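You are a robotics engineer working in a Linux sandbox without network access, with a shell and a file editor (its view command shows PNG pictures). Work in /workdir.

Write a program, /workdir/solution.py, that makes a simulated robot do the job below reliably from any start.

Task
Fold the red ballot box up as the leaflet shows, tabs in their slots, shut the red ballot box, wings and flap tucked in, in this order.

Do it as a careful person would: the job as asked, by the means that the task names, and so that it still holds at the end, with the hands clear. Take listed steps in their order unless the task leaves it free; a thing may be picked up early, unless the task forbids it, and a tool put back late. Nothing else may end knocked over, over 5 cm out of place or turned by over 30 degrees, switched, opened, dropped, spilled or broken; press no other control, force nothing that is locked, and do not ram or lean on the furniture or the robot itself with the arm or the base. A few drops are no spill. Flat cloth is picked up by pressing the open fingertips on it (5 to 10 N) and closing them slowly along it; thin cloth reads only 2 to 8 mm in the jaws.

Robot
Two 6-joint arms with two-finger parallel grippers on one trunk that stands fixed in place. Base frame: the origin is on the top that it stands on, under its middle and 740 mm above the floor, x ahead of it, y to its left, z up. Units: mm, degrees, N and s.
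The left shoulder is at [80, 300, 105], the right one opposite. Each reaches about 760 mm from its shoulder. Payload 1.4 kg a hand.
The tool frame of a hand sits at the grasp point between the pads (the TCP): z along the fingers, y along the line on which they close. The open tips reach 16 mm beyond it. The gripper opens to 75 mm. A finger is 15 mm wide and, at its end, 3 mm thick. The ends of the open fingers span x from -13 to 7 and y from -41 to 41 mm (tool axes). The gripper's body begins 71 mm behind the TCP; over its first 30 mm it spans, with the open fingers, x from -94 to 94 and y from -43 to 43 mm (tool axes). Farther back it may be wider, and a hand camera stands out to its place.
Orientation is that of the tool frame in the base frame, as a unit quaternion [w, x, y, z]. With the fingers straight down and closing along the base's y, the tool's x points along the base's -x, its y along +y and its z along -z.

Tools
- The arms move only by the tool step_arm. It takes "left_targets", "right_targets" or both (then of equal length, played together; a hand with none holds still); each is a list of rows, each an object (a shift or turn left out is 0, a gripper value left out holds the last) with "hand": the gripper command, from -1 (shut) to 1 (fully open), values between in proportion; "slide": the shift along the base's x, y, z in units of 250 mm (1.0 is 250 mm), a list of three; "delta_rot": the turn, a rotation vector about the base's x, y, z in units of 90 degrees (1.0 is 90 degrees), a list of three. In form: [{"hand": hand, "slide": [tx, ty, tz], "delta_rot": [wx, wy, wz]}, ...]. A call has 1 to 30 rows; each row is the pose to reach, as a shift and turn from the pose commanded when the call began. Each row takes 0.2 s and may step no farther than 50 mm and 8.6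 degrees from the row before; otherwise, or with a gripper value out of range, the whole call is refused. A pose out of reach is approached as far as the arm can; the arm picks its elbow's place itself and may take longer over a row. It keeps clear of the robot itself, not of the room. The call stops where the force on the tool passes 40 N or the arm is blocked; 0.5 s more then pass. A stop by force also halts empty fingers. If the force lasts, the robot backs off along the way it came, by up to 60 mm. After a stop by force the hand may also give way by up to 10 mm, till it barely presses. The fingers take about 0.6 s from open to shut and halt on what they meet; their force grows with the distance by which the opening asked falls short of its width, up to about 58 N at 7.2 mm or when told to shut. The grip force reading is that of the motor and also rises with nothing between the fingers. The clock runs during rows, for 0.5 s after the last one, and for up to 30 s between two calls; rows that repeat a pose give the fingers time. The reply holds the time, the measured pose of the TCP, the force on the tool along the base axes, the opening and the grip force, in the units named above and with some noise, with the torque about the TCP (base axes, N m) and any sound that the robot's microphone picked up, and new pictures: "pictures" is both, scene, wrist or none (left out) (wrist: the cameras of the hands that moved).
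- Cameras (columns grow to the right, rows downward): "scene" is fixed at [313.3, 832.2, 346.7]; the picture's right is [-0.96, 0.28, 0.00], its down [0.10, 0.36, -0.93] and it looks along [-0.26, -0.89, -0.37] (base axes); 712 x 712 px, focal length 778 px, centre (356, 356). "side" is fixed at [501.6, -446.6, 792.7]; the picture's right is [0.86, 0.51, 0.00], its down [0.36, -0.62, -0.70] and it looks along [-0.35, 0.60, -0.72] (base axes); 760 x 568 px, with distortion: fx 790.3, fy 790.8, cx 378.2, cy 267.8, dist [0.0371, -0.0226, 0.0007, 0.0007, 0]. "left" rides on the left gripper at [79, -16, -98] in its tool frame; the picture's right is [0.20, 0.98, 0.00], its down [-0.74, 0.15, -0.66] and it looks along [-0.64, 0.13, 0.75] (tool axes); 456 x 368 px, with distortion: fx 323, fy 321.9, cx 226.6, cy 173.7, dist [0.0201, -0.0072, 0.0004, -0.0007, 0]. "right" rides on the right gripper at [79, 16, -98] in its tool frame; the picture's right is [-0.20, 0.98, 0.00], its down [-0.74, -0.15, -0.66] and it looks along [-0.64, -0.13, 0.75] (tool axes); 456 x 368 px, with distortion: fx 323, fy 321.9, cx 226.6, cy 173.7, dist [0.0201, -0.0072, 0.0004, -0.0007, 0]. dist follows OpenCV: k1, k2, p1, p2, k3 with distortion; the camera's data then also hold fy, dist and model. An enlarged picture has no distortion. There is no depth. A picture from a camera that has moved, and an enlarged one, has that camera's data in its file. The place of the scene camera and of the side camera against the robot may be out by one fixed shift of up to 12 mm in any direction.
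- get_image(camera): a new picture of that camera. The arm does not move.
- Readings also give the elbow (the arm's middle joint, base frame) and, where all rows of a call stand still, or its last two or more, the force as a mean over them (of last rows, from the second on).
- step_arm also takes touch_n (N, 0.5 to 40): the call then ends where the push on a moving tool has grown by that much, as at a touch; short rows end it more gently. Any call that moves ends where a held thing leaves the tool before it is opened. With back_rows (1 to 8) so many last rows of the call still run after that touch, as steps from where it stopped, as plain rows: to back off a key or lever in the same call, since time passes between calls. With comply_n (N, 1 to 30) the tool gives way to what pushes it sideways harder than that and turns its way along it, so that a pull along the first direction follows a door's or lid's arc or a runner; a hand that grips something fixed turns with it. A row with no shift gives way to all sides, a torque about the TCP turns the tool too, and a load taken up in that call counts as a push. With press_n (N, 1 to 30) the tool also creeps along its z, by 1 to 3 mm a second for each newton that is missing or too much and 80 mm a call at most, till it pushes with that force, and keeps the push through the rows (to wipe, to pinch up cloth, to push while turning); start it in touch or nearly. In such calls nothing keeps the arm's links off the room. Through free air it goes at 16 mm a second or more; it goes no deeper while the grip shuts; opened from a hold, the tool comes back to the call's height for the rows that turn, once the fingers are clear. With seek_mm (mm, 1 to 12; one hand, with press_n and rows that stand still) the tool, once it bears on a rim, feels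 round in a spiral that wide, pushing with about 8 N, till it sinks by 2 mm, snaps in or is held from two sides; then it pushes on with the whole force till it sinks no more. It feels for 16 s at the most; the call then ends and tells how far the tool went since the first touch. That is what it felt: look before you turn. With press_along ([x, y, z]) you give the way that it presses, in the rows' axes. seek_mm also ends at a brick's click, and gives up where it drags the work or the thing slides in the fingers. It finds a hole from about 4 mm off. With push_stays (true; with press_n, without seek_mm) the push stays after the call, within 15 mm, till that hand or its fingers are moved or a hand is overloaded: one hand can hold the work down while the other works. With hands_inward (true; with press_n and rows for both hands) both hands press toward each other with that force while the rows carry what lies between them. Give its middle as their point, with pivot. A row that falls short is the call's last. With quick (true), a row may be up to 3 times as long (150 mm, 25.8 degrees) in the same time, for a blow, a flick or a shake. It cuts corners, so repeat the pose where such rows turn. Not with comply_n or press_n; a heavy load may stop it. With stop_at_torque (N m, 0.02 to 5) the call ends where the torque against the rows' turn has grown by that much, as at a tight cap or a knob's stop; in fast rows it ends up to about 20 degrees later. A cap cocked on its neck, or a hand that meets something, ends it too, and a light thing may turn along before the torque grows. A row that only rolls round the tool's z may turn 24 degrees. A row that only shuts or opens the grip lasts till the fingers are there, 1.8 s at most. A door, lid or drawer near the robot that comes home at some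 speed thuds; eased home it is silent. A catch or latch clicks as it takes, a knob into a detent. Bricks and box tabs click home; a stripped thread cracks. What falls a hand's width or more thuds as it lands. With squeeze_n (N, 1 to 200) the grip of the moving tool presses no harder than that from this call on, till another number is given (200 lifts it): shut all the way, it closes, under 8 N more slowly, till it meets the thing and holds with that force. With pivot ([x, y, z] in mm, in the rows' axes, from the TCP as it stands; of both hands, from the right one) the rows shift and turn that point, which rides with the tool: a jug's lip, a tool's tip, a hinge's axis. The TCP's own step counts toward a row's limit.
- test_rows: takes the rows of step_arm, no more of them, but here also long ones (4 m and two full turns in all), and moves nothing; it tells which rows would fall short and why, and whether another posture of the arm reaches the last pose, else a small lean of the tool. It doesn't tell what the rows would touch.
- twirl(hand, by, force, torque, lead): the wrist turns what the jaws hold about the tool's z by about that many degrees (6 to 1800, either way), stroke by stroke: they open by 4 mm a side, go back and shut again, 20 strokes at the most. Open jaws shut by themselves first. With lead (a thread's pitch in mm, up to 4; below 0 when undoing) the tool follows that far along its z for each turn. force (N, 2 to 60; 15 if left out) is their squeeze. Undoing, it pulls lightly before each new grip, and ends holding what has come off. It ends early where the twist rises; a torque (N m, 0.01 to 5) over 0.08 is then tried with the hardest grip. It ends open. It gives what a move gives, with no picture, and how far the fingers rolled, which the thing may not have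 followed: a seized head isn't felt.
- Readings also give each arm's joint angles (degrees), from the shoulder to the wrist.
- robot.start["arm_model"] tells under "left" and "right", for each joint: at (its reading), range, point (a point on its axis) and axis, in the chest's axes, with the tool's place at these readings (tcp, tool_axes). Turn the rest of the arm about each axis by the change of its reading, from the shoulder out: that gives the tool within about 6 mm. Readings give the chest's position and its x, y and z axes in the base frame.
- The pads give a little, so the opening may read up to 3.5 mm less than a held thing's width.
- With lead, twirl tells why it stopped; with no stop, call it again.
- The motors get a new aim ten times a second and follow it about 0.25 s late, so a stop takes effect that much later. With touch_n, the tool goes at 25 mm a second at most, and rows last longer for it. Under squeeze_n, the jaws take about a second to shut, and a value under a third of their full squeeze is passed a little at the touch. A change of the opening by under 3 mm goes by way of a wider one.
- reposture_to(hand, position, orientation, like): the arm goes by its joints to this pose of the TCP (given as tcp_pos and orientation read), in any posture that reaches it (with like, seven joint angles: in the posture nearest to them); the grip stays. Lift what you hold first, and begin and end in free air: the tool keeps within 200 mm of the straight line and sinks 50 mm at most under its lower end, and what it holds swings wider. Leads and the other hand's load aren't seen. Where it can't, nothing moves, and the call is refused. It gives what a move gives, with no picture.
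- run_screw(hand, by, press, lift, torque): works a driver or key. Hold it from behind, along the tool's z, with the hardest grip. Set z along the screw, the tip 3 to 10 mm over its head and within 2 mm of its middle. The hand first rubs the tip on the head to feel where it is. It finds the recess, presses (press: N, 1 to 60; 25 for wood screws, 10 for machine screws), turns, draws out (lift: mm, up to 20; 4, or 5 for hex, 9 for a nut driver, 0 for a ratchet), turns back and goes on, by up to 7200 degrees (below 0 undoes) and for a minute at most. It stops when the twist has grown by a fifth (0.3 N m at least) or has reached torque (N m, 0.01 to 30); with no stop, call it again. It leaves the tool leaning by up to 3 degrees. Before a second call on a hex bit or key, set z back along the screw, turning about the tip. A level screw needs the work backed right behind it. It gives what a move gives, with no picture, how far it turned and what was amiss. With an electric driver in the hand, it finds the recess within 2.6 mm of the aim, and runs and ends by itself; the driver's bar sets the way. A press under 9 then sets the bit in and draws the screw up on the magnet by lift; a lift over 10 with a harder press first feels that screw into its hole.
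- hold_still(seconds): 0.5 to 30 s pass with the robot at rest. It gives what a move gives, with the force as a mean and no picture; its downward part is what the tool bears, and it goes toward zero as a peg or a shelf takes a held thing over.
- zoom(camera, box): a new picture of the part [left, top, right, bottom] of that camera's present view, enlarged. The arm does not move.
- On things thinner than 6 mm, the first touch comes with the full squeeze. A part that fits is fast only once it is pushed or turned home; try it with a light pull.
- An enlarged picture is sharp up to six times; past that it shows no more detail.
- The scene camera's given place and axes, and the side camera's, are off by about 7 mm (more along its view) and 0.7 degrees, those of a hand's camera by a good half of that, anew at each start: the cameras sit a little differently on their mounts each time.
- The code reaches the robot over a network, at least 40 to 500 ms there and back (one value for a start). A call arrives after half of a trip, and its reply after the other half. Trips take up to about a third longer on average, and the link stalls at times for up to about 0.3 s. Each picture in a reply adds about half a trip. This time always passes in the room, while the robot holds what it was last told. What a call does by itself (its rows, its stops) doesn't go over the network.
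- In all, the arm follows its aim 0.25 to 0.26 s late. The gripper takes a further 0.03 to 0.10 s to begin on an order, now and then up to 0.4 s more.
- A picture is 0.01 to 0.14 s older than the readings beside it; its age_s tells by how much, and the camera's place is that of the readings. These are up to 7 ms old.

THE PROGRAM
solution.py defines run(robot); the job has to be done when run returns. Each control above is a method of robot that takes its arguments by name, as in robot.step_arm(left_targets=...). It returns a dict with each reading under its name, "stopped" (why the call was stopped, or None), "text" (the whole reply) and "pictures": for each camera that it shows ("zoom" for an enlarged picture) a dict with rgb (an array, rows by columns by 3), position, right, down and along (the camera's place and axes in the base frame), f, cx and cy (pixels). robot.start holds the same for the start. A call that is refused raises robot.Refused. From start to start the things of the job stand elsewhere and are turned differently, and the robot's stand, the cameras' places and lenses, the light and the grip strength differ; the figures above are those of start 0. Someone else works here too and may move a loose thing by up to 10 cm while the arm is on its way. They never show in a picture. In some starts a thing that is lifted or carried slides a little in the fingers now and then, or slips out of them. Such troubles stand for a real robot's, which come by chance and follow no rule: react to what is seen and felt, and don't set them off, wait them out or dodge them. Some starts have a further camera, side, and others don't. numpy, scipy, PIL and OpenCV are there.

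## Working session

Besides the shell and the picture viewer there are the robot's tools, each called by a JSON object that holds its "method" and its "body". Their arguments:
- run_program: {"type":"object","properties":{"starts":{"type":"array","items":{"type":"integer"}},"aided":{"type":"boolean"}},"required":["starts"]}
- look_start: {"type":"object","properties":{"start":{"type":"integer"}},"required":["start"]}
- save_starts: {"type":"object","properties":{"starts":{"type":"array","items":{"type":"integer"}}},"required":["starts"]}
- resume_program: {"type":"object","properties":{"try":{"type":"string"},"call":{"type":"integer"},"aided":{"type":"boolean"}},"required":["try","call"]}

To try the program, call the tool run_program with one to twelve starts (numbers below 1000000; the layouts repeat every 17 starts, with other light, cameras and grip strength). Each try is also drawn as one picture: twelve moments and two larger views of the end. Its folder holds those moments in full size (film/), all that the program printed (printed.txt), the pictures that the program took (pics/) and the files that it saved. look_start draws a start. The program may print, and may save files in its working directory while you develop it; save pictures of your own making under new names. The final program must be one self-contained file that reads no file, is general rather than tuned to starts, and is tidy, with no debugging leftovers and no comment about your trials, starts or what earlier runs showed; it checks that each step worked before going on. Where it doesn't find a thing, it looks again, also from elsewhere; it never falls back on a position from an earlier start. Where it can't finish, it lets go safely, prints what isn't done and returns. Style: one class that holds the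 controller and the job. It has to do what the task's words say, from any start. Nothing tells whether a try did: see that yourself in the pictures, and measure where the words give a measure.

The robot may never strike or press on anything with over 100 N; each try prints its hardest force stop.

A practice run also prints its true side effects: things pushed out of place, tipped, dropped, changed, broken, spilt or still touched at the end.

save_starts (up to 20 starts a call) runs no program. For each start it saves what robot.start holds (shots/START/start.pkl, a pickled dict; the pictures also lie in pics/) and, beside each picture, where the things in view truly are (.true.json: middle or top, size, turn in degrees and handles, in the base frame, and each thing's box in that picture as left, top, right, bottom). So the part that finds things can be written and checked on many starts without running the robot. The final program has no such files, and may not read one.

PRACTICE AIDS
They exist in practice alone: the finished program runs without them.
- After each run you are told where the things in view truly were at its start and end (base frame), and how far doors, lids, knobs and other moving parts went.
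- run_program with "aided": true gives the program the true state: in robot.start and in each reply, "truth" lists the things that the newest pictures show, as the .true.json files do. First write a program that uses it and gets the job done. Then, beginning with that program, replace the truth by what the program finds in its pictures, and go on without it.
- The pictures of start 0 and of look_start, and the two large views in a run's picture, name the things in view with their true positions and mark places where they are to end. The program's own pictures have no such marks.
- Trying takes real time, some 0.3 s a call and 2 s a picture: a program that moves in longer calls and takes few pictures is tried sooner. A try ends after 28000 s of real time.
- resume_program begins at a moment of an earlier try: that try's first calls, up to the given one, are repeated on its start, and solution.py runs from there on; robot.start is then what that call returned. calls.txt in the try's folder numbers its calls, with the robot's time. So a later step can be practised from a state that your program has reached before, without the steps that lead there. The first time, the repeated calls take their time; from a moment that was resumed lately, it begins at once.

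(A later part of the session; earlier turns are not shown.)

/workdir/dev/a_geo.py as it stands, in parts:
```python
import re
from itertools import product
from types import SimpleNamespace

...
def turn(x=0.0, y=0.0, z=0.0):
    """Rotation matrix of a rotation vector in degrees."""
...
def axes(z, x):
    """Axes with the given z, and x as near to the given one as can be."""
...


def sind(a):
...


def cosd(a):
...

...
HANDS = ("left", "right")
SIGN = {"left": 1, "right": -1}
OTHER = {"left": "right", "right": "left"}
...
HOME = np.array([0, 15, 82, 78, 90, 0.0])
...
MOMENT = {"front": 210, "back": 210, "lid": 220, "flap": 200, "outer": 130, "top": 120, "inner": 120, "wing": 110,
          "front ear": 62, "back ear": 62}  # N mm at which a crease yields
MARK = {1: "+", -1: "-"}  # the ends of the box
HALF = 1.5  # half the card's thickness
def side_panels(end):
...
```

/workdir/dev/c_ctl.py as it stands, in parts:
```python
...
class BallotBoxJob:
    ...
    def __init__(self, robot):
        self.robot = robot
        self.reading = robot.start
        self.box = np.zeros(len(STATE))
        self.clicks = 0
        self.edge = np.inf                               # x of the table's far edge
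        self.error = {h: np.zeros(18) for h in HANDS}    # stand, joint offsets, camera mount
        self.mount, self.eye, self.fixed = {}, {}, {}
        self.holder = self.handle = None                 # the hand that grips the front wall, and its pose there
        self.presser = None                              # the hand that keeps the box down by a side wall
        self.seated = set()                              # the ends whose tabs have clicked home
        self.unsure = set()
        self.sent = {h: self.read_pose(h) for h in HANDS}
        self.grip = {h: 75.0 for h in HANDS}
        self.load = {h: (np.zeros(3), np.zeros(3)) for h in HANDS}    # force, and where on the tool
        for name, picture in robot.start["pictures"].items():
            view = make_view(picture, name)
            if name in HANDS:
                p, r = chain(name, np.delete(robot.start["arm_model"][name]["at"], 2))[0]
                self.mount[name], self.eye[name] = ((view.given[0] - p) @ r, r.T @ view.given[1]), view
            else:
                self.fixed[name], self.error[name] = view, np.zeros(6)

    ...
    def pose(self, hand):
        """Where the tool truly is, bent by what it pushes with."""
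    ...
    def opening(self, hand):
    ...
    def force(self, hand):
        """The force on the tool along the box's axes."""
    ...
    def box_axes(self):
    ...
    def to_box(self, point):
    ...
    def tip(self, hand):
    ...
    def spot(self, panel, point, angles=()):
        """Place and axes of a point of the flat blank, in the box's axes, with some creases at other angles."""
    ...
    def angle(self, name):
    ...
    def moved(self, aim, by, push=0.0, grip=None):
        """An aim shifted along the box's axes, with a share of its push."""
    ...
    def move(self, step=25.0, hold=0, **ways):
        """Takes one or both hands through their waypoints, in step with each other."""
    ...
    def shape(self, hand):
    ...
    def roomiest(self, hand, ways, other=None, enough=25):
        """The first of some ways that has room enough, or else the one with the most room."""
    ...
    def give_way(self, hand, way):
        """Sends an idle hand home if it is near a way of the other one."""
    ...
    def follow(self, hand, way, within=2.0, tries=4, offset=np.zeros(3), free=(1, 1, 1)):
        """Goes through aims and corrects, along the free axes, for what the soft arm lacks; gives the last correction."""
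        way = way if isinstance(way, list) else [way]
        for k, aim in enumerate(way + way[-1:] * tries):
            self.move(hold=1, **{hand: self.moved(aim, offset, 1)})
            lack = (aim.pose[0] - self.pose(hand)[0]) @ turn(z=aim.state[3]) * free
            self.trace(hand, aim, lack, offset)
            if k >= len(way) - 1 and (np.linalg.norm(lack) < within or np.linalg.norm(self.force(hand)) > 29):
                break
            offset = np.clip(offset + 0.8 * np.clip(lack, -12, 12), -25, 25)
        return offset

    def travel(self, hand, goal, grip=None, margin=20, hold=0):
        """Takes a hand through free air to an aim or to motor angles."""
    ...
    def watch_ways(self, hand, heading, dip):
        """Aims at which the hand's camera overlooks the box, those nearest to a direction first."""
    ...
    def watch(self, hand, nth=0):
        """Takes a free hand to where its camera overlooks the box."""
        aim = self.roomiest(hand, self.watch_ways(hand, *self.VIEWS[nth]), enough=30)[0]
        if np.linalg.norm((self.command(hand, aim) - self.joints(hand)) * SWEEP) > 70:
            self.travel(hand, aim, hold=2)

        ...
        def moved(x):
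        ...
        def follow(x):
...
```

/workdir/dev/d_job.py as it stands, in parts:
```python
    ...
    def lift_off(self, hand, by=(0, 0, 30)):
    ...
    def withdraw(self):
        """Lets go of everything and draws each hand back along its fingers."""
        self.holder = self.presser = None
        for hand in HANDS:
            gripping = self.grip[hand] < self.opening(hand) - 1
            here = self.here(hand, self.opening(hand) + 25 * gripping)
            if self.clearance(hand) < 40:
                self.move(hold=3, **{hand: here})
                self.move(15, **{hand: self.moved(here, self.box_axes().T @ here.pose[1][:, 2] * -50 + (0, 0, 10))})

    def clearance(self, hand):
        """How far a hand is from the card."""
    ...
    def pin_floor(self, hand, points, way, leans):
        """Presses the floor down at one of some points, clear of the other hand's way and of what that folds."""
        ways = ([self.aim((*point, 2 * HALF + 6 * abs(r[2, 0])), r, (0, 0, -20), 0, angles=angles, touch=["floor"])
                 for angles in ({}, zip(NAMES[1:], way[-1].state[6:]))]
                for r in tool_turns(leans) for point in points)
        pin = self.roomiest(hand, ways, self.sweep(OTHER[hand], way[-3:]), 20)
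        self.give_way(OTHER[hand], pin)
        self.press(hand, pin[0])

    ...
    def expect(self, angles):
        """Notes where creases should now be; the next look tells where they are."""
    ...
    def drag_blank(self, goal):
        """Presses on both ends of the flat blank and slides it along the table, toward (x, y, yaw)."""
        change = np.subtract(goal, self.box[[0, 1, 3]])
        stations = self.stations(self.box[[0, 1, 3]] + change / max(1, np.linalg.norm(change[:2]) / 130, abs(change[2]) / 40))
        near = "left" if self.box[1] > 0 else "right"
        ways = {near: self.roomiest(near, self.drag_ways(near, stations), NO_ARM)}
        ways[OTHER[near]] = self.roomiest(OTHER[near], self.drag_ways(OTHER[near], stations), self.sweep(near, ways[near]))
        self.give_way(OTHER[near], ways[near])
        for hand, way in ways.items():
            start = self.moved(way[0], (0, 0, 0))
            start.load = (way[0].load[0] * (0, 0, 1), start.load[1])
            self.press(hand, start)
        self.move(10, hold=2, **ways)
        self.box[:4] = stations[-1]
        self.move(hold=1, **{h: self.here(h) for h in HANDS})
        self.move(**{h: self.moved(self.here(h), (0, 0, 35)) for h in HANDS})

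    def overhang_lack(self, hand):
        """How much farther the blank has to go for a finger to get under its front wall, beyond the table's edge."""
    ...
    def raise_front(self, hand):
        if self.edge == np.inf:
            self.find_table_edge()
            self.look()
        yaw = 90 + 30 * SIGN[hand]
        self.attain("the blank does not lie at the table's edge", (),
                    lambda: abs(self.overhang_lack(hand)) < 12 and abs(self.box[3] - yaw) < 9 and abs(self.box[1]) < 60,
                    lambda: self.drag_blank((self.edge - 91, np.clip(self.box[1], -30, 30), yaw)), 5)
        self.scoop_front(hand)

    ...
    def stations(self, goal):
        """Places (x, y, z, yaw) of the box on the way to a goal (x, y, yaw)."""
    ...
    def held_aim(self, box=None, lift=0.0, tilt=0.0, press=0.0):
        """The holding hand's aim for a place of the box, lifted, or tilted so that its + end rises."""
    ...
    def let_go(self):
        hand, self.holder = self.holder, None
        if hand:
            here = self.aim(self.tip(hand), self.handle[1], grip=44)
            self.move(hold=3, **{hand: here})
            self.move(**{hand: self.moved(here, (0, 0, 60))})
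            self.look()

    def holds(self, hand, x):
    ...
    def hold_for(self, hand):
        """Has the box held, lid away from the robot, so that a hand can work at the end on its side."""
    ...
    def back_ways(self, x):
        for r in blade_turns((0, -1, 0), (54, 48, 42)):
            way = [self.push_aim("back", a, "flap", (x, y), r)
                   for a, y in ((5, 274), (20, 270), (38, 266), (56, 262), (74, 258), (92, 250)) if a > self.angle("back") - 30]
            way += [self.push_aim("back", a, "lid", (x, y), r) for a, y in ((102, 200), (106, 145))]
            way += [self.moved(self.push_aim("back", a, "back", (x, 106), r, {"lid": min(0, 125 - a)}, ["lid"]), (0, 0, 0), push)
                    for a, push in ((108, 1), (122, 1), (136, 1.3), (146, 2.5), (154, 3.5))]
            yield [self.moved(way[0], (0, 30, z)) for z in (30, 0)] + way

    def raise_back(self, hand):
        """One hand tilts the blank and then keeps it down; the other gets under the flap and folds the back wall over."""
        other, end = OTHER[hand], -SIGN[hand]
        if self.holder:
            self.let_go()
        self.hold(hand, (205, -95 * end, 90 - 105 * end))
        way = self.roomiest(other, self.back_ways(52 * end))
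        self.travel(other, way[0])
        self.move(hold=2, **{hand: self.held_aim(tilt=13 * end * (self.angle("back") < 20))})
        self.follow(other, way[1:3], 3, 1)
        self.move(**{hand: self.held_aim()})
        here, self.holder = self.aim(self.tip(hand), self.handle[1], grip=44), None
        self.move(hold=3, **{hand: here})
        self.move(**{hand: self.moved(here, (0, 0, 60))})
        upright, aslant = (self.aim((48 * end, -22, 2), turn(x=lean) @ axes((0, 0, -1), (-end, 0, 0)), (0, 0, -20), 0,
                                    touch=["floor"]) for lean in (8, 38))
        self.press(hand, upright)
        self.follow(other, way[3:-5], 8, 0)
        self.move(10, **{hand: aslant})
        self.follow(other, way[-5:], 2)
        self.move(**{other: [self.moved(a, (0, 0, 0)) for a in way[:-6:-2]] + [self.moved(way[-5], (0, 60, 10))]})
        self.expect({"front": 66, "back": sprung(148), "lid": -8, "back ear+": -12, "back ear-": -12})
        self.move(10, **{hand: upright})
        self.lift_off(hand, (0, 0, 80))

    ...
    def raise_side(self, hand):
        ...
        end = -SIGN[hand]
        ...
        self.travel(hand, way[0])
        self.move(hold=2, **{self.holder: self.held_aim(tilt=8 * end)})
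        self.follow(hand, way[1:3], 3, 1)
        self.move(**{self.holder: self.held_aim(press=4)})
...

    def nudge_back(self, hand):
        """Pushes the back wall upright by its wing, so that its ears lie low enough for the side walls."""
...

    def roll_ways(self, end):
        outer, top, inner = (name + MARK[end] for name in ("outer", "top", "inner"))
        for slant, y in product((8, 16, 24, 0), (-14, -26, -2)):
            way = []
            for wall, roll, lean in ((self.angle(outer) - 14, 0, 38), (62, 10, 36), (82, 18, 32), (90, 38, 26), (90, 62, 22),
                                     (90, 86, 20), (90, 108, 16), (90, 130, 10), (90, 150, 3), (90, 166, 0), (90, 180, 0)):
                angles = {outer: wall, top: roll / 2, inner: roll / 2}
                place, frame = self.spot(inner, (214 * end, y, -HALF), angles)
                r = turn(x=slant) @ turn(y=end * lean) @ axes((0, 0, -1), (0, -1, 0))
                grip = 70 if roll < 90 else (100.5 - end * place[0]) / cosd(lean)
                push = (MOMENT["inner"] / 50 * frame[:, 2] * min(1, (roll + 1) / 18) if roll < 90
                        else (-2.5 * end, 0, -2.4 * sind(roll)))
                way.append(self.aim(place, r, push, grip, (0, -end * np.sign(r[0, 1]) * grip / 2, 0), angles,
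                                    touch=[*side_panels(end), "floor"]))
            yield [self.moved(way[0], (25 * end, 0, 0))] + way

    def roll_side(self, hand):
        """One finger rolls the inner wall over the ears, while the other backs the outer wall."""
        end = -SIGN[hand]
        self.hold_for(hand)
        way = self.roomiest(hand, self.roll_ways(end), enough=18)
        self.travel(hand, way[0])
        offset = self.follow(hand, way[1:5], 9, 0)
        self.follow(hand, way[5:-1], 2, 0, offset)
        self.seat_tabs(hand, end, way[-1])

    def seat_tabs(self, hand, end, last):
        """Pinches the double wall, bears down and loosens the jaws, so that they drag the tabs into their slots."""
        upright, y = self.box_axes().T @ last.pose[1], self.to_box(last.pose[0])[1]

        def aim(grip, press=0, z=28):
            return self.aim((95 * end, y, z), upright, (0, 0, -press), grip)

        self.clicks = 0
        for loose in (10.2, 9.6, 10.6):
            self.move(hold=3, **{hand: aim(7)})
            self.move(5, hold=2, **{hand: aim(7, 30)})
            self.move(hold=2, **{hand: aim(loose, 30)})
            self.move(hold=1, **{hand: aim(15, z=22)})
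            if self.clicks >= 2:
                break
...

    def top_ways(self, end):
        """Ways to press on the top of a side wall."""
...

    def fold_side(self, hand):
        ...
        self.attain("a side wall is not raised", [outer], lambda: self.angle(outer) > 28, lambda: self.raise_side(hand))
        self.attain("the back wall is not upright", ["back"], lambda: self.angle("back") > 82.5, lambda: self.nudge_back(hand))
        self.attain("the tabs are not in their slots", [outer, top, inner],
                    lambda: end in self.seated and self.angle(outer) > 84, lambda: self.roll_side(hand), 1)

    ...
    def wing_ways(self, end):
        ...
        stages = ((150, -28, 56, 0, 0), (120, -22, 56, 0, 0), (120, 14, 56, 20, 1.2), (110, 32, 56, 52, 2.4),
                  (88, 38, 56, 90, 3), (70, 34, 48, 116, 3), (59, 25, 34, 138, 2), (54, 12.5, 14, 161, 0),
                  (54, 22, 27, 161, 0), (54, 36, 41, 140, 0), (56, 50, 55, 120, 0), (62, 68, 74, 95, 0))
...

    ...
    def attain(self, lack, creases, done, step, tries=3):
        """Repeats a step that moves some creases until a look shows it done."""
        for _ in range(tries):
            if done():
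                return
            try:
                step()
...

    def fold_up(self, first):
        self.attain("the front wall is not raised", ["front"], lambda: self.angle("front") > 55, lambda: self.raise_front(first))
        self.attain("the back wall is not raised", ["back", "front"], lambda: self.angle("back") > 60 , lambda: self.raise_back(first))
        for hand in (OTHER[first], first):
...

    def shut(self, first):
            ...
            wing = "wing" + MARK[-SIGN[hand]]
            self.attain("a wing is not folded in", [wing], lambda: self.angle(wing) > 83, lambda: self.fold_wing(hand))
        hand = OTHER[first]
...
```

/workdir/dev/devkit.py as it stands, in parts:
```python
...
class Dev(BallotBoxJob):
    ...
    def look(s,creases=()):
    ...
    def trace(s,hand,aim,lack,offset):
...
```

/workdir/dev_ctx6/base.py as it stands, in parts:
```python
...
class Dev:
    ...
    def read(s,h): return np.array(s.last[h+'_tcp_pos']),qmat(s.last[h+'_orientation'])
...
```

```bash
cd /workdir; python3 - <<'E'
def sub(f,a,b,n=1):
    s=open(f).read();assert s.count(a)>=1,(f,a);open(f,'w').write(s.replace(a,b) if n==0 else s.replace(a,b,n))
d='dev/d_job.py';c='dev/c_ctl.py'
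# drag: closed loop
sub(d,'''        self.move(10, hold=2, **ways)
        self.box[:4] = stations[-1]
''','''        goals = {h: self.pose(h)[0] + way[-1].pose[0] - way[0].pose[0] for h, way in ways.items()}
        self.move(10, hold=2, **ways)
        self.box[:4] = stations[-1]
        for _ in range(3):
            lack = {h: (goals[h] - self.pose(h)[0]) @ self.box_axes() * (1, 1, 0) for h in HANDS}
            if max(map(np.linalg.norm, lack.values())) < 4:
                break
            ways = {h: [self.moved(way[-1], lack[h].clip(-20, 20), 1)] for h, way in ways.items()}
            self.move(10, hold=2, **ways)
''')
sub(d,'''        self.attain("the blank does not lie at the table's edge", (),
                    lambda: abs(self.overhang_lack(hand)) < 12 and abs(self.box[3] - yaw) < 9 and abs(self.box[1]) < 60,
                    lambda: self.drag_blank((self.edge - 91, np.clip(self.box[1], -30, 30), yaw)), 5)''','''        self.attain("the blank does not lie at the table's edge", (),
                    lambda: abs(self.overhang_lack(hand)) < 10 and abs(self.box[3] - yaw) < 8 and abs(self.box[1]) < 55,
                    lambda: self.drag_blank((self.edge - 91, np.clip(self.box[1], -25, 25), yaw)), 5)''')
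sub(d,'r, (0, 0, -20), 0, angles=angles, touch=["floor"])','r, (0, 0, -24), 0, angles=angles, touch=["floor"])')
# back wall
sub(d,'((5, 274), (20, 270)','((7, 274), (20, 270)')
sub(d,'(146, 2.5), (154, 3.5))]','(146, 2.5), (157 + 4 * self.attempt, 3.5))]')
sub(d,'''        self.move(hold=2, **{hand: self.held_aim(tilt=13 * end * (self.angle("back") < 20))})
''','''        if self.angle("back") < 20:
            self.follow(hand, self.held_aim(tilt=12 * end), 3, 2, free=(0, 0, 1))
''')
sub(d,'''        self.move(hold=2, **{self.holder: self.held_aim(tilt=8 * end)})
''','''        self.follow(self.holder, self.held_aim(tilt=8 * end), 3, 2, free=(0, 0, 1))
''')
sub(c,'np.linalg.norm(self.force(hand)) > 29','np.linalg.norm(self.force(hand)) > 31')
sub(c,'''        self.clicks = 0
''','''        self.clicks = self.attempt = 0
''')
sub(d,'''        for _ in range(tries):
            if done():
                return
            try:''','''        for self.attempt in range(tries):
            if done():
                return
            try:''')
sub(d,'''lambda: self.angle("back") > 60 , lambda: self.raise_back(first))''','''lambda: self.angle("back") > 80.5 - 4 * self.attempt,
                    lambda: self.raise_back(first))''')
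sub(d,'''lambda: self.angle("back") > 82.5, lambda: self.nudge_back(hand))''','''lambda: self.angle("back") > 84 - 3 * self.attempt or self.seated,
                    lambda: self.nudge_back(hand))''')
sub(d,'(54, 12.5, 14, 161, 0)','(54, 11.5, 12.5, 163, 0)')
sub(d,'lambda: self.angle(wing) > 83','lambda: self.angle(wing) > 80')
# roll
s=open(d).read()
a=s.index('    def roll_ways');b=s.index('    def top_ways')
s=s[:a]+'''    def roll_ways(self, end):
        """Ways on which one finger takes the inner wall round; a stage is the outer wall's angle, the roll, and the lean."""
        outer, top, inner = (name + MARK[end] for name in ("outer", "top", "inner"))
        first, rolled = self.angle(outer), self.angle(top) + self.angle(inner)
        stages = [(first - 14, 0, 38), (62, 10, 36), (82, 18, 32), (90, 38, 26), (90, 62, 22), (90, 86, 20), (90, 108, 16),
                  (90, 130, 10), (90, 150, 3), (90, 166, 0), (90, 180, 0)]
        for slant, y in product((8, 16, 24, 0), (-14, -26, -2)):
            def aim(place, lean, push, grip, finger, angles):
                r = turn(x=slant) @ turn(y=end * lean) @ axes((0, 0, -1), (0, -1, 0))
                return self.aim(place, r, push, grip, (0, finger * end * np.sign(r[0, 1]) * grip / 2, 0), angles,
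                                touch=[*side_panels(end), "floor"])

            way = []
            if rolled > 70:  # curled over already: the outer finger sets the wall upright first
                way = [aim((end * (x + 63 * cosd(wall)), y, 36), 30, (0, 0, 0), 75, 1, {outer: wall})
                       for x, wall in ((108, first), (100, 90))]
            for wall, roll, lean in stages[np.clip(int(rolled - 10) // 20 + 2, 7, 9) * len(way) // 2:]:
                angles = {outer: wall, top: roll / 2, inner: roll / 2}
                place, frame = self.spot(inner, (214 * end, y, -HALF), angles)
                grip = 70 if roll < 90 else (100.5 - end * place[0]) / cosd(lean)
                push = (MOMENT["inner"] / 50 * frame[:, 2] * min(1, (roll + 1) / 18) if roll < 90
                        else (-2.5 * end, 0, -2.4 * sind(roll)))
                way.append(aim(place, lean, push, grip, -1, angles))
            yield [self.moved(way[0], (25 * end, 0, 0))] + way

    def roll_side(self, hand):
        """One finger rolls the inner wall over the ears, while the other backs the outer wall."""
        end = -SIGN[hand]
        self.hold_for(hand)
        way = self.roomiest(hand, self.roll_ways(end), enough=18)
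        self.travel(hand, way[0])
        rising = 5 if len(way) > 9 else 3
        offset = self.follow(hand, way[1:rising], 9, 0)
        self.follow(hand, way[rising:-1], 2, 0, offset)
        self.seat_tabs(hand, end, way[-1])

    def seat_tabs(self, hand, end, last):
        """Pinches the double wall, bears down and loosens the jaws, so that they drag the tabs into their slots."""
        upright, y = self.box_axes().T @ last.pose[1], self.to_box(last.pose[0])[1]

        def aim(grip, press=0, z=28):
            return self.aim((95 * end, y, z), upright, (0, 0, -press), grip)

        self.clicks = 0
        self.expect(zip(side_panels(end), (90, 83, 97, 90, 90)))
        for loose in (10.2, 9.6, 10.6):
            self.move(hold=3, **{hand: aim(7)})
            self.move(5, hold=2, **{hand: aim(7, 20)})
            press = 20 + np.clip(0.85 * (32 - self.force(hand)[2]), 0, 14)
            self.move(5, hold=2, **{hand: aim(7, press)})
            self.trace(hand, last, np.zeros(3), np.ones(3) * press)
            self.move(hold=2, **{hand: aim(loose, press)})
            self.move(hold=1, **{hand: aim(15, z=22)})
            if self.clicks >= 2:
                break
        self.move(hold=1, **{hand: aim(30)})
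        self.move(**{hand: aim(30, z=95)})
        if self.clicks < 2:
            self.press(hand, self.roomiest(hand, self.top_ways(end), enough=18)[0])
            self.lift_off(hand)
        if self.clicks >= 2:
            self.seated.add(end)

'''+s[b:]
s=s.replace('lambda: self.roll_side(hand), 1)','lambda: self.roll_side(hand), 4)')
s=s.replace('''        self.holder = self.presser = None
        for hand in HANDS:
            gripping = self.grip[hand] < self.opening(hand) - 1
            here = self.here(hand, self.opening(hand) + 25 * gripping)
            if self.clearance(hand) < 40:
                self.move(hold=3, **{hand: here})
                self.move(15, **{hand: self.moved(here, self.box_axes().T @ here.pose[1][:, 2] * -50 + (0, 0, 10))})
''','''        order = sorted(HANDS, key=lambda h: (h in (self.holder, self.presser), -self.clearance(h)))
        self.holder = self.presser = None
        for hand in order:
            gripping = self.grip[hand] < self.opening(hand) - 1
            here = self.here(hand, min(75, self.opening(hand) + 25 * gripping))
            with suppress(Unfinished):
                if self.clearance(hand) < 40:
                    self.move(hold=3, **{hand: here})
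                    self.move(15, **{hand: self.moved(here, self.box_axes().T @ here.pose[1][:, 2] * -50 + (0, 0, 10))})
            with suppress(Unfinished):
                self.travel(hand, HOME)
''')
open(d,'w').write(s)
sub('dev/a_geo.py','import re\n','import re\nfrom contextlib import suppress\n')
sub(c,'''        aim = self.roomiest(hand, self.watch_ways(hand, *self.VIEWS[nth]), enough=30)[0]
''','''        other = [balls + (0, 0, 0, 35) for balls in self.shape(OTHER[hand])]
        aim = self.roomiest(hand, self.watch_ways(hand, *self.VIEWS[nth]), other, 30)[0]
''')
sub(d,'''            here = self.aim(self.tip(hand), self.handle[1], grip=44)
            self.move(hold=3, **{hand: here})
            self.move(**{hand: self.moved(here, (0, 0, 60))})
            self.look()''','''            here = self.aim(self.tip(hand), self.handle[1], grip=44)
            self.give_way(OTHER[hand], [self.moved(here, (0, 0, 60))])
            self.move(hold=3, **{hand: here})
            self.move(**{hand: self.moved(here, (0, 0, 60))})
            self.look()''')
E
./mk 014_start11 cal; python3 dev/off.py 3 | cut -c1-150 | grep -v STEP | tail -3; ls runs/057_start0/pics | head -60 | tr '\n' ' '; cat /tmp/s6.py | head -30
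```

```text
/workdir/runs/014_start11/ck_cal.pkl call 50
 plan left [45,121,89,63,106,15] z [57,41,-71] x [-82,29,-50] q [77,-11,132,18,103,-30] 0.1s
DONE
DONE n 357 t 735.9999999999991 real 30
000_left.json 000_left.png 000_right.json 000_right.png 000_scene.json 000_scene.png 000_side.json 000_side.png 001_scene.json 001_scene.png 002_side.json 002_side.png 005_zoom.json 005_zoom.png 006_zoom.json 006_zoom.png 009_left.json 009_left.png 012_left.json 012_left.png 014_left.json 014_left.png 017_left.json 017_left.png 020_left.json 020_left.png 022_left.json 022_left.png 025_left.json 025_left.png 027_left.json 027_left.png 030_left.json 030_left.png 032_left.json 032_left.png 037_right.json 037_right.png 039_right.json 039_right.png 042_right.json 042_right.png 044_right.json 044_right.png 047_right.json 047_right.png 049_right.json 049_right.png 052_right.json 052_right.png 054_right.json 054_right.png 057_right.json 057_right.png 059_right.json 059_right.png 080_left.json 080_left.png 081_right.json 081_right.png exec(open('/tmp/lib.py').read())
import json
from PIL import Image
d='/workdir/runs/047_start11/pics/'
def view(n,cam):
    j=json.load(open(d+n+'.json'));j['rgb']=np.array(Image.open(d+n+'.png').convert('RGB'))
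    return make_view(j,cam)
ims=[]
for n,box,tip in(('444_zoom',None,(-40.8,-62.6,78.7)),('448_zoom',(233,22,-79.6),(-2,43,210))):
    v=view(n,'side');pose=s.camera_pose(v);st=s.box.copy()
    if box: st[[0,1,3]]=box
    im=v.rgb.copy();r,p=panel_frames(st);pan=RIM[:,0].astype(int)
    for u in project(v,pose,np.einsum("nij,nj->ni", r[pan, :, :2], RIM[:, 1:3]) + p[pan]): cv2.circle(im,tuple(np.round(u).astype(int).tolist()),1,(0,255,255),-1)
    u=project(v,pose,s.to_base(np.array(tip,float)));cv2.circle(im,tuple(np.round(u).astype(int).tolist()),3,(0,255,0),-1)
    ims.append(im)
Image.fromarray(np.hstack(ims)).save('pics/m.png')
```

```bash
cd /workdir && ls && wc -l dev/*.py && cat dev/a_geo.py
```

```text
dev
dev_ctx6
lg
mk
pics
runs
shots
solution.py
start0
v
   383 dev/a_geo.py
   177 dev/b_vis.py
    85 dev/base.py
   488 dev/c_ctl.py
    26 dev/cal1.py
    33 dev/cal2.py
    32 dev/cal3.py
   567 dev/d_job.py
   115 dev/devkit.py
    32 dev/dry.py
     9 dev/exp.py
     9 dev/exp_full.py
    15 dev/geo.py
    39 dev/kin.py
    17 dev/mont.py
    32 dev/off.py
    60 dev/old_drag.py
    19 dev/rect.py
     9 dev/t_find.py
   165 dev/vis.py
  2312 total
import re
from contextlib import suppress
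from itertools import product
from types import SimpleNamespace

import cv2
import numpy as np
from scipy.spatial import ConvexHull
from scipy.spatial.distance import cdist
from scipy.spatial.transform import Rotation

# ---------------------------------------------------------------- rotations

def turn(x=0.0, y=0.0, z=0.0):
    """Rotation matrix of a rotation vector in degrees."""
    size = (x * x + y * y + z * z) ** 0.5
    if size < 1e-9:
        return np.eye(3)
    k = np.array([[0, -z, y], [z, 0, -x], [-y, x, 0]]) / size
    return np.eye(3) + np.sin(np.radians(size)) * k + (1 - np.cos(np.radians(size))) * k @ k


def turn_of(matrix):
    return Rotation.from_matrix(matrix).as_rotvec(degrees=True)


def unit(v):
    v = np.asarray(v, float)
    return v / np.linalg.norm(v)


def axes(z, x):
    """Axes with the given z, and x as near to the given one as can be."""
    z = unit(z)
    x = unit(x - z * (z @ x))
    return np.column_stack([x, np.cross(z, x), z])


def sind(a):
    return np.sin(np.radians(a))


def cosd(a):
    return np.cos(np.radians(a))

# ---------------------------------------------------------------- the arms
# A tool pose is (place of the middle of the fingertips, axes).

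HANDS = ("left", "right")
SIGN = {"left": 1, "right": -1}
OTHER = {"left": "right", "right": "left"}
SHOULDER = {h: np.array([60.0, 300.0 * SIGN[h], 105.0]) for h in HANDS}
LOW = np.array([-148, -88, 2, -88, 2, -118.0])
HIGH = np.array([173, 118, 175, 88, 178, 118.0])
HOME = np.array([0, 15, 82, 78, 90, 0.0])
DOWN = np.diag([-1.0, 1.0, -1.0])
TIP = 16.0                                                  # fingertips beyond the TCP
GIVE = np.degrees(1 / np.array([80, 80, 80, 10, 10, 10.0]))  # servo, degrees per N m
FLEX = np.array([0.09, 0.09, 0.08, 0.9, 1.3, 0.9])           # behind the motors, degrees per N m


def chain(hand, q):
    """Tool pose, a point on each joint's axis, and those axes."""
    s = SIGN[hand]
    r = turn(z=-s * q[0])
    p1 = SHOULDER[hand] + 20 * r[:, 0]
    side = r[:, 1]
    p2 = p1 + r @ turn(y=q[1]) @ [0, 0, 264]
    p3 = p2 + r @ turn(y=q[1] + q[2] - 90) @ [245, 0, 60]
    r = r @ turn(y=q[1] + q[2] + q[3] - 180)
    p4, ahead = p3 - 73.9 * r[:, 2], r[:, 0]
    r = r @ turn(x=s * (q[4] - 90)) @ turn(z=s * q[5])
    return ((p4 + r @ [-44, 0, -166.4 - TIP], r @ DOWN), np.array([SHOULDER[hand], p1, p2, p3, p4, p4]),
            np.array([[0, 0, -s], side, side, side, s * ahead, s * r[:, 2]]))


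def joints_for(hand, pose):
    """Joint angles for a tool pose; out of reach, those of the stretched arm."""
    s, (p, r) = SIGN[hand], pose
    wrist = p - (166.4 + TIP) * r[:, 2] - 44 * r[:, 0] - SHOULDER[hand]
    azimuth = np.degrees(np.arctan2(wrist[1], wrist[0]))
    m = turn(z=-azimuth) @ r @ DOWN
    pitch, yaw, roll = np.degrees([np.arctan2(m[0, 2], m[2, 2]), -np.arcsin(np.clip(m[1, 2], -1, 1)),
                                   np.arctan2(m[1, 0], m[1, 1])])
    out, up = np.hypot(*wrist[:2]) - 20 + 73.9 * sind(pitch), wrist[2] + 73.9 * cosd(pitch)
    fore = np.hypot(245, 60)
    bend = np.arccos(np.clip((out ** 2 + up ** 2 - 264 ** 2 - fore ** 2) / (2 * 264 * fore), -1, 1))
    shoulder = np.degrees(np.arctan2(out, up) - np.arctan2(fore * np.sin(bend), 264 + fore * np.cos(bend)))
    elbow = np.degrees(bend + np.arctan2(60, 245))
    return np.array([-s * azimuth, shoulder, elbow, (pitch - shoulder - elbow) % 360 - 180, 90 + s * yaw, s * roll])


def joint_room(q):
    return min((q - LOW).min(), (HIGH - q).min(), q[2] - 20)


def torques(hand, q, force, at=(0, 0, 0)):
    """Joint torques (N m) of a force at a point of the tool."""
    (p, r), points, lines = chain(hand, q)
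    return (np.cross(p + r @ at - points, force) * lines).sum(1) / 1000


def sag(hand, q):
    """How far the arm's own weight bends each joint."""
    (p, r), pts, lines = chain(hand, q)
    where = np.array([(pts[1] + pts[2]) / 2, (pts[2] + pts[3]) / 2,
                      (pts[3] + pts[4]) / 2 + 30 * SIGN[hand] * lines[4], pts[4] + 20 * r[:, 2],
                      p + r @ [-40, 0, -116]])
    weight = 9.81 * np.array([1.47, 0.98, 0.47, 0.4, 0.55])
    load = np.zeros(6)
    for j in range(1, 6):
        lever = weight[j - 1:] @ (where[j - 1:] - pts[j])
        load[j] = (lever[0] * lines[j, 1] - lever[1] * lines[j, 0]) / 1000
    return FLEX * load


def true_pose(hand, q, error, bent=None):
    """Where the tool is at motor angles q; error: stand shift, stand turn, joint offsets."""
    p, r = chain(hand, q + error[6:12] + (sag(hand, q) if bent is None else bent))[0]
    stand = turn(*error[3:6])
    return SHOULDER[hand] + error[:3] + stand @ (p - SHOULDER[hand]), stand @ r


def motor_angles(hand, pose, error):
    """The inverse of true_pose."""
    stand = turn(*error[3:6]).T
    q = joints_for(hand, (SHOULDER[hand] + stand @ (pose[0] - SHOULDER[hand] - error[:3]), stand @ pose[1]))
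    return q - error[6:12] - sag(hand, q - error[6:12])


def block(xs, ys, zs):
    return np.array([[x, y, z] for x in xs for y in ys for z in zs], float)


# One finger, from its tip back: (z, how far it reaches toward -x, thickness).
FINGER = [(0, -6, 2), (-20, -23, 5.5), (-50, -50, 17), (-68, -88, 26), (-87, -92, 26)]
FINGER_BLOCKS = [np.vstack([block((x, 7), (0, t), (z,)) for z, x, t in pair]) for pair in zip(FINGER, FINGER[1:])]
PALM = block((-94, 12), (-48, 48), (-87, -117))
FINGER_HULLS = [ConvexHull(b).equations for b in FINGER_BLOCKS]
PALM_HULL = ConvexHull(PALM).equations
# The mast and the plates under the arms, as rods (end, end, radius).
STAND = ([((0, 0, 5), (0, 0, 35), 52), ((0, 0, 50), (0, 0, 85), 38), ((0, 0, 80), (-170, 0, 650), 22)]
         + [((x, 211 * s, 44), (x, 389 * s, 44), 14) for x in (41, 62, 83) for s in (1, -1)])


def arm_rods(hand, q, error):
    """The arm behind the palm as rods (end, end, radius)."""
    (p, r), pts, lines = chain(hand, q + error[6:12])
    side, ahead, y = lines[1], SIGN[hand] * lines[4], -16 * SIGN[hand]
    knee = pts[2] + turn(*(side * -63)) @ unit(pts[3] - pts[2]) * 60
    rods = [(pts[0] - [0, 0, 100], pts[0], 42), (pts[1] - 15 * side, pts[1] + 15 * side, 46), (pts[1], pts[2], 42),
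            (pts[2] - 28 * side, pts[2] + 28 * side, 52), (pts[2], knee, 56), (knee, pts[3], 44),
            (pts[3] - 12 * side, pts[3] + 12 * side, 42), (pts[3], pts[4], 38), (pts[4], pts[4] + 75 * ahead, 40),
            (p + r @ [-44, 0, -125], pts[4], 32), (p + r @ [-20, 0, -141], p + r @ [80, y, -124], 7),
            (p + r @ [85, y, -121], p + r @ [87, y, -123], 19)]
    stand = turn(*error[3:6])
    return [(*(SHOULDER[hand] + error[:3] + stand @ (e - SHOULDER[hand]) for e in (a, b)), size) for a, b, size in rods]


def balls_of(rods):
    """Rods as rows of (x, y, z, radius)."""
    ends = np.array([[[*a, size], [*b, size]] for a, b, size in rods], float)
    counts = 1 + (np.linalg.norm(ends[:, 1] - ends[:, 0], axis=1) / ends[:, 0, 3].clip(15)).astype(int)
    return np.vstack([a + np.arange(n + 1)[:, None] / n * (b - a) for (a, b), n in zip(ends, counts)])


FINGER_SKIN = np.array([[x, y, -z] for z in (0, 7, 14, 21, 30, 40, 50, 59, 68, 78)
                        for reach, thick in [[np.interp(z, [-f[0] for f in FINGER], [f[k] for f in FINGER]) for k in (1, 2)]]
                        for x in np.linspace(reach, 6.5, 2 + int(-reach / 14)) for y in (0, thick)])
BLADE_SKIN = np.array([[x, y, -z] for z in range(0, 69, 2)
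                       for reach, thick in [[np.interp(z, [-f[0] for f in FINGER], [f[k] for f in FINGER]) for k in (1, 2)]]
                       for x in (reach, 6.5) for y in (-thick, thick)])
PALM_SKIN = block(np.linspace(-94, 12, 7), np.linspace(-48, 48, 7), (-87, -117))
STAND_BALLS = balls_of(STAND)
NO_ARM = (np.array([[0, 0, 1e4, 0]]),) * 2


def hand_skin(pose, opening):
    """Points on fingers and palm as rows of (x, y, z, 0)."""
    finger = FINGER_SKIN + [0, opening / 2, 0]
    points = np.vstack([finger, finger * [1, -1, 1], PALM_SKIN]) @ pose[1].T + pose[0]
    return np.column_stack([points, np.zeros(len(points))])


def gap(a, b):
    """Least distance between two sets of balls."""
    return (cdist(a[:, :3], b[:, :3]) - a[:, 3:] - b[:, 3]).min()


def arm_shape(hand, q, opening, error):
    """Balls that cover an arm: its root, its forearm, and its hand with the wrist."""
    rods = arm_rods(hand, q, error)
    return (balls_of(rods[:3]), balls_of(rods[3:6]),
            np.vstack([hand_skin(true_pose(hand, q, error, 0), opening), balls_of(rods[6:])]))


SWEEP = np.array([6, 6, 5.5, 4.5, 3.5, 1.8])  # about how far the hand goes, mm per degree of each joint


def free_way(start, goal, is_free):
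    """Joint angles to pass on a free way from start to goal (two growing trees, then short cuts), or None."""
    random = np.random.default_rng(0)

    def reach(a, b, most=np.inf):
        """How far it is free from a toward b."""
        count = int(np.linalg.norm((b - a) * SWEEP) / 11) + 1
        for k in range(count):
            if k >= most or not is_free(a + (b - a) * (k + 1) / count):
                return a + (b - a) * k / count
        return b

    def grow(tree, target, most):
        branch = min(tree, key=lambda way: np.linalg.norm((way[-1] - target) * SWEEP))
        end = reach(branch[-1], target, most)
        if not np.array_equal(end, branch[-1]):
            branch = branch + [end]
            tree.append(branch)
        return branch

    trees, way = [[[start]], [[goal]]], [start, goal] if reach(start, goal) is goal else None
    for k in range(0 if way else 600):
        near = start + (goal - start) * random.uniform() + random.normal(size=6) * (140 + k / 2) / SWEEP
        one = grow(trees[k % 2], np.clip(near, LOW + 4, HIGH - 4), 10)
        two = grow(trees[1 - k % 2], one[-1], np.inf)
        if np.array_equal(one[-1], two[-1]):
            way = two + one[-2::-1] if k % 2 else one + two[-2::-1]
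            break
    if way is None:
        return None
    short, k = [], 0
    while k < len(way) - 1:
        k = next(j for j in range(len(way) - 1, k, -1) if j == k + 1 or reach(way[k], way[j]) is way[j])
        short.append(way[k])
    return short


def tool_turns(leans):
    """Tool axes that lean from straight down by these angles, to all sides and with any roll."""
    return [turn(lean * cosd(side), lean * sind(side)) @ turn(z=roll) @ DOWN
            for lean in leans for side in range(0, 360, 30 if lean else 360) for roll in range(0, 360, 45)]


def blade_turns(inward, leans, slants=(0, 20, -20, 40, -40)):
    """Tool axes whose flat side faces a direction, leaning back from it and slanting across it."""
    across = np.cross(inward, (0, 0, 1))
    return [axes(cosd(slant) * (sind(lean) * np.array(inward) - [0, 0, cosd(lean)]) + sind(slant) * across, side * across)
            for lean in leans for slant in slants for side in (1, -1)]


def rod_distance(a0, a1, b0, b1):
    """Distance between segments; the arguments broadcast."""
    u, v, w = a1 - a0, b1 - b0, a0 - b0
    uu, vv, uv, uw, vw = ((m * n).sum(-1) for m, n in ((u, u), (v, v), (u, v), (u, w), (v, w)))
    s = np.clip((uv * vw - vv * uw) / (uu * vv - uv * uv + 1e-9), 0, 1)
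    t = np.clip((uv * s + vw) / (vv + 1e-9), 0, 1)
    s = np.clip((uv * t - uw) / (uu + 1e-9), 0, 1)
    return np.linalg.norm(w + s[..., None] * u - t[..., None] * v, axis=-1)

# ---------------------------------------------------------------- the box
# Box axes: x along the floor, y toward the lid, z up. Panels are given as they lie in the flat blank:
# (parent, point on the crease, direction of the crease, outline).

def both_halves(half):
    return half + [(-x, y) for x, y in half[::-1]]


def make_panels():
    ear = [(95, 59.7), (143, 59.7), (146.5, 63), (146.5, 101.5), (122, 115), (95, 117)]
    wing = [(87, 122), (96, 123), (106, 127.5), (116, 136), (126, 148), (134, 159), (141, 170), (141, 203), (87, 222)]
    flap = [(82.7, 228.7), (82.7, 266), (81.2, 273.7), (76.8, 280.1), (70.4, 284.5), (62.7, 286)]
    panels = {"floor": (None, (0, 0), (1, 0), both_halves([(98.1, -56.5), (98.1, 56.5)])),
              "front": ("floor", (0, -56.5), (-1, 0), both_halves([(95, -119.3), (95, -56.5)])),
              "back": ("floor", (0, 56.5), (1, 0), both_halves([(95, 56.5), (95, 119.6)])),
              "lid": ("back", (0, 119.6), (1, 0), both_halves([(87.5, 119.6), (87.5, 228.7)])),
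              "flap": ("lid", (0, 228.7), (1, 0), both_halves(flap))}
    for s, end in ((1, "+"), (-1, "-")):
        for name, parent, crease, outline in (
                ("front ear", "front", 95, [(x, -y) for x, y in ear]), ("back ear", "back", 95, ear),
                ("outer", "floor", 98.1, [(98.1, -57.8), (161.2, -57.8), (161.2, 57.8), (98.1, 57.8)]),
                ("top", "outer" + end, 161.2, [(161.2, -53.7), (168, -53.7), (168, 53.7), (161.2, 53.7)]),
                ("inner", "top" + end, 168, [(168, -53.7), (228.3, -51), (228.3, 51), (168, 53.7)]),
                ("wing", "lid", 87, wing)):
            panels[name + end] = (parent, (s * crease, 0), (0, -s), [(s * x, y) for x, y in outline])
    return panels


PANELS = make_panels()
NAMES = list(PANELS)
INDEX = {name: i for i, name in enumerate(NAMES)}
HOLES = {"floor": [[(a * 88.8, b * 18), (a * 93.6, b * 18), (a * 93.6, b * 41.5), (a * 88.8, b * 41.5)]
                   for a in (1, -1) for b in (1, -1)],
         "lid": [both_halves([(45, 154.5), (45, 162.5)])],
         "front": [[(10 * cosd(a), 10 * sind(a) - 119.3) for a in range(0, 181, 30)]]}
MOMENT = {"front": 210, "back": 210, "lid": 220, "flap": 200, "outer": 130, "top": 120, "inner": 120, "wing": 110,
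          "front ear": 62, "back ear": 62}  # N mm at which a crease yields
MARK = {1: "+", -1: "-"}  # the ends of the box
HALF = 1.5  # half the card's thickness


def side_panels(end):
    return [name + MARK[end] for name in ("outer", "top", "inner", "front ear", "back ear")]


def sprung(angle):
    """Where a crease comes to rest after a fold to this angle."""
    return 0.6 * angle - 4


def anticlockwise(outline):
    p = np.array(outline, float)
    q = np.roll(p, -1, 0)
    return p if (p[:, 0] * q[:, 1] - p[:, 1] * q[:, 0]).sum() > 0 else p[::-1]


def half_planes(outline):
    p = anticlockwise(outline)
    e = np.roll(p, -1, 0) - p
    n = np.column_stack([e[:, 1], -e[:, 0]]) / np.linalg.norm(e, axis=1)[:, None]
    return n.T, (n * p).sum(1)


BORDERS = [half_planes(PANELS[name][3]) for name in NAMES]
HOLE_BORDERS = [[half_planes(hole) for hole in HOLES.get(name, [])] for name in NAMES]


def on_panel(i, xy):
    normals, offsets = BORDERS[i]
    inside = (xy @ normals < offsets).all(1)
    for normals, offsets in HOLE_BORDERS[i]:
        inside &= ~(xy @ normals < offsets).all(1)
    return inside


def rim_samples(step):
    """Rows of (panel, x, y, direction x, direction y) along all edges."""
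    rows = []
    for i, name in enumerate(NAMES):
        for ring in [anticlockwise(PANELS[name][3])] + [anticlockwise(h)[::-1] for h in HOLES.get(name, [])]:
            for a, b in zip(ring, np.roll(ring, -1, 0)):
                t, count = unit(b - a), max(1, round(np.linalg.norm(b - a) / step))
                for p in a + np.outer((np.arange(count) + 0.5) / count, b - a):
                    at_tab = abs(p[0]) > 228 and 17 < abs(p[1]) < 43
                    if not at_tab and on_panel(i, (p + [-t[1] / 2, t[0] / 2])[None])[0]:
                        rows.append([i, *p, *t])
    return np.array(rows)


RIM = rim_samples(4)
# The state of the box: x, y, z, yaw, tilt about its x and y, then the angle of every crease.
STATE = {name: i for i, name in enumerate(["x", "y", "z", "yaw", "tilt x", "tilt y"] + NAMES[1:])}


def panel_frames(state):
    """For each panel the turn and shift that take the flat blank to the base frame."""
    r, p = np.empty((len(NAMES), 3, 3)), np.empty((len(NAMES), 3))
    r[0], p[0] = turn(z=state[3]) @ turn(state[4], state[5]), state[:3] + [0, 0, HALF]
    for i, name in enumerate(NAMES[1:], 1):
        parent, (x, y), (dx, dy), _ = PANELS[name]
        j, fold = INDEX[parent], turn(dx * state[5 + i], dy * state[5 + i])
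        r[i], p[i] = r[j] @ fold, p[j] + r[j] @ ([x, y, 0] - fold @ [x, y, 0])
    return r, p


def first_hit(frames, origin, rays):
    """How far along each ray the card is met; infinite where it is not."""
    nearest = np.full(len(rays), np.inf)
    for i, (r, p) in enumerate(zip(*frames)):
        o, d = (origin - p) @ r, rays @ r
        t = (np.sign(o[2]) * HALF - o[2]) / np.where(abs(d[:, 2]) < 1e-9, 1e-9, d[:, 2])
        met = (t > 0) & (t < nearest) & on_panel(i, o[:2] + t[:, None] * d[:, :2])
        nearest[met] = t[met]
    return nearest


def card_distance(frames, points, names=NAMES):
    """Distance of each point from the named panels."""
    nearest = np.full(len(points), np.inf)
    for i in map(INDEX.get, names):
        flat = (points - frames[1][i]) @ frames[0][i]
        beside = (flat[:, :2] @ BORDERS[i][0] - BORDERS[i][1]).max(1)
        nearest = np.minimum(nearest, np.hypot(beside.clip(0), (abs(flat[:, 2]) - HALF).clip(0)))
    return nearest
```

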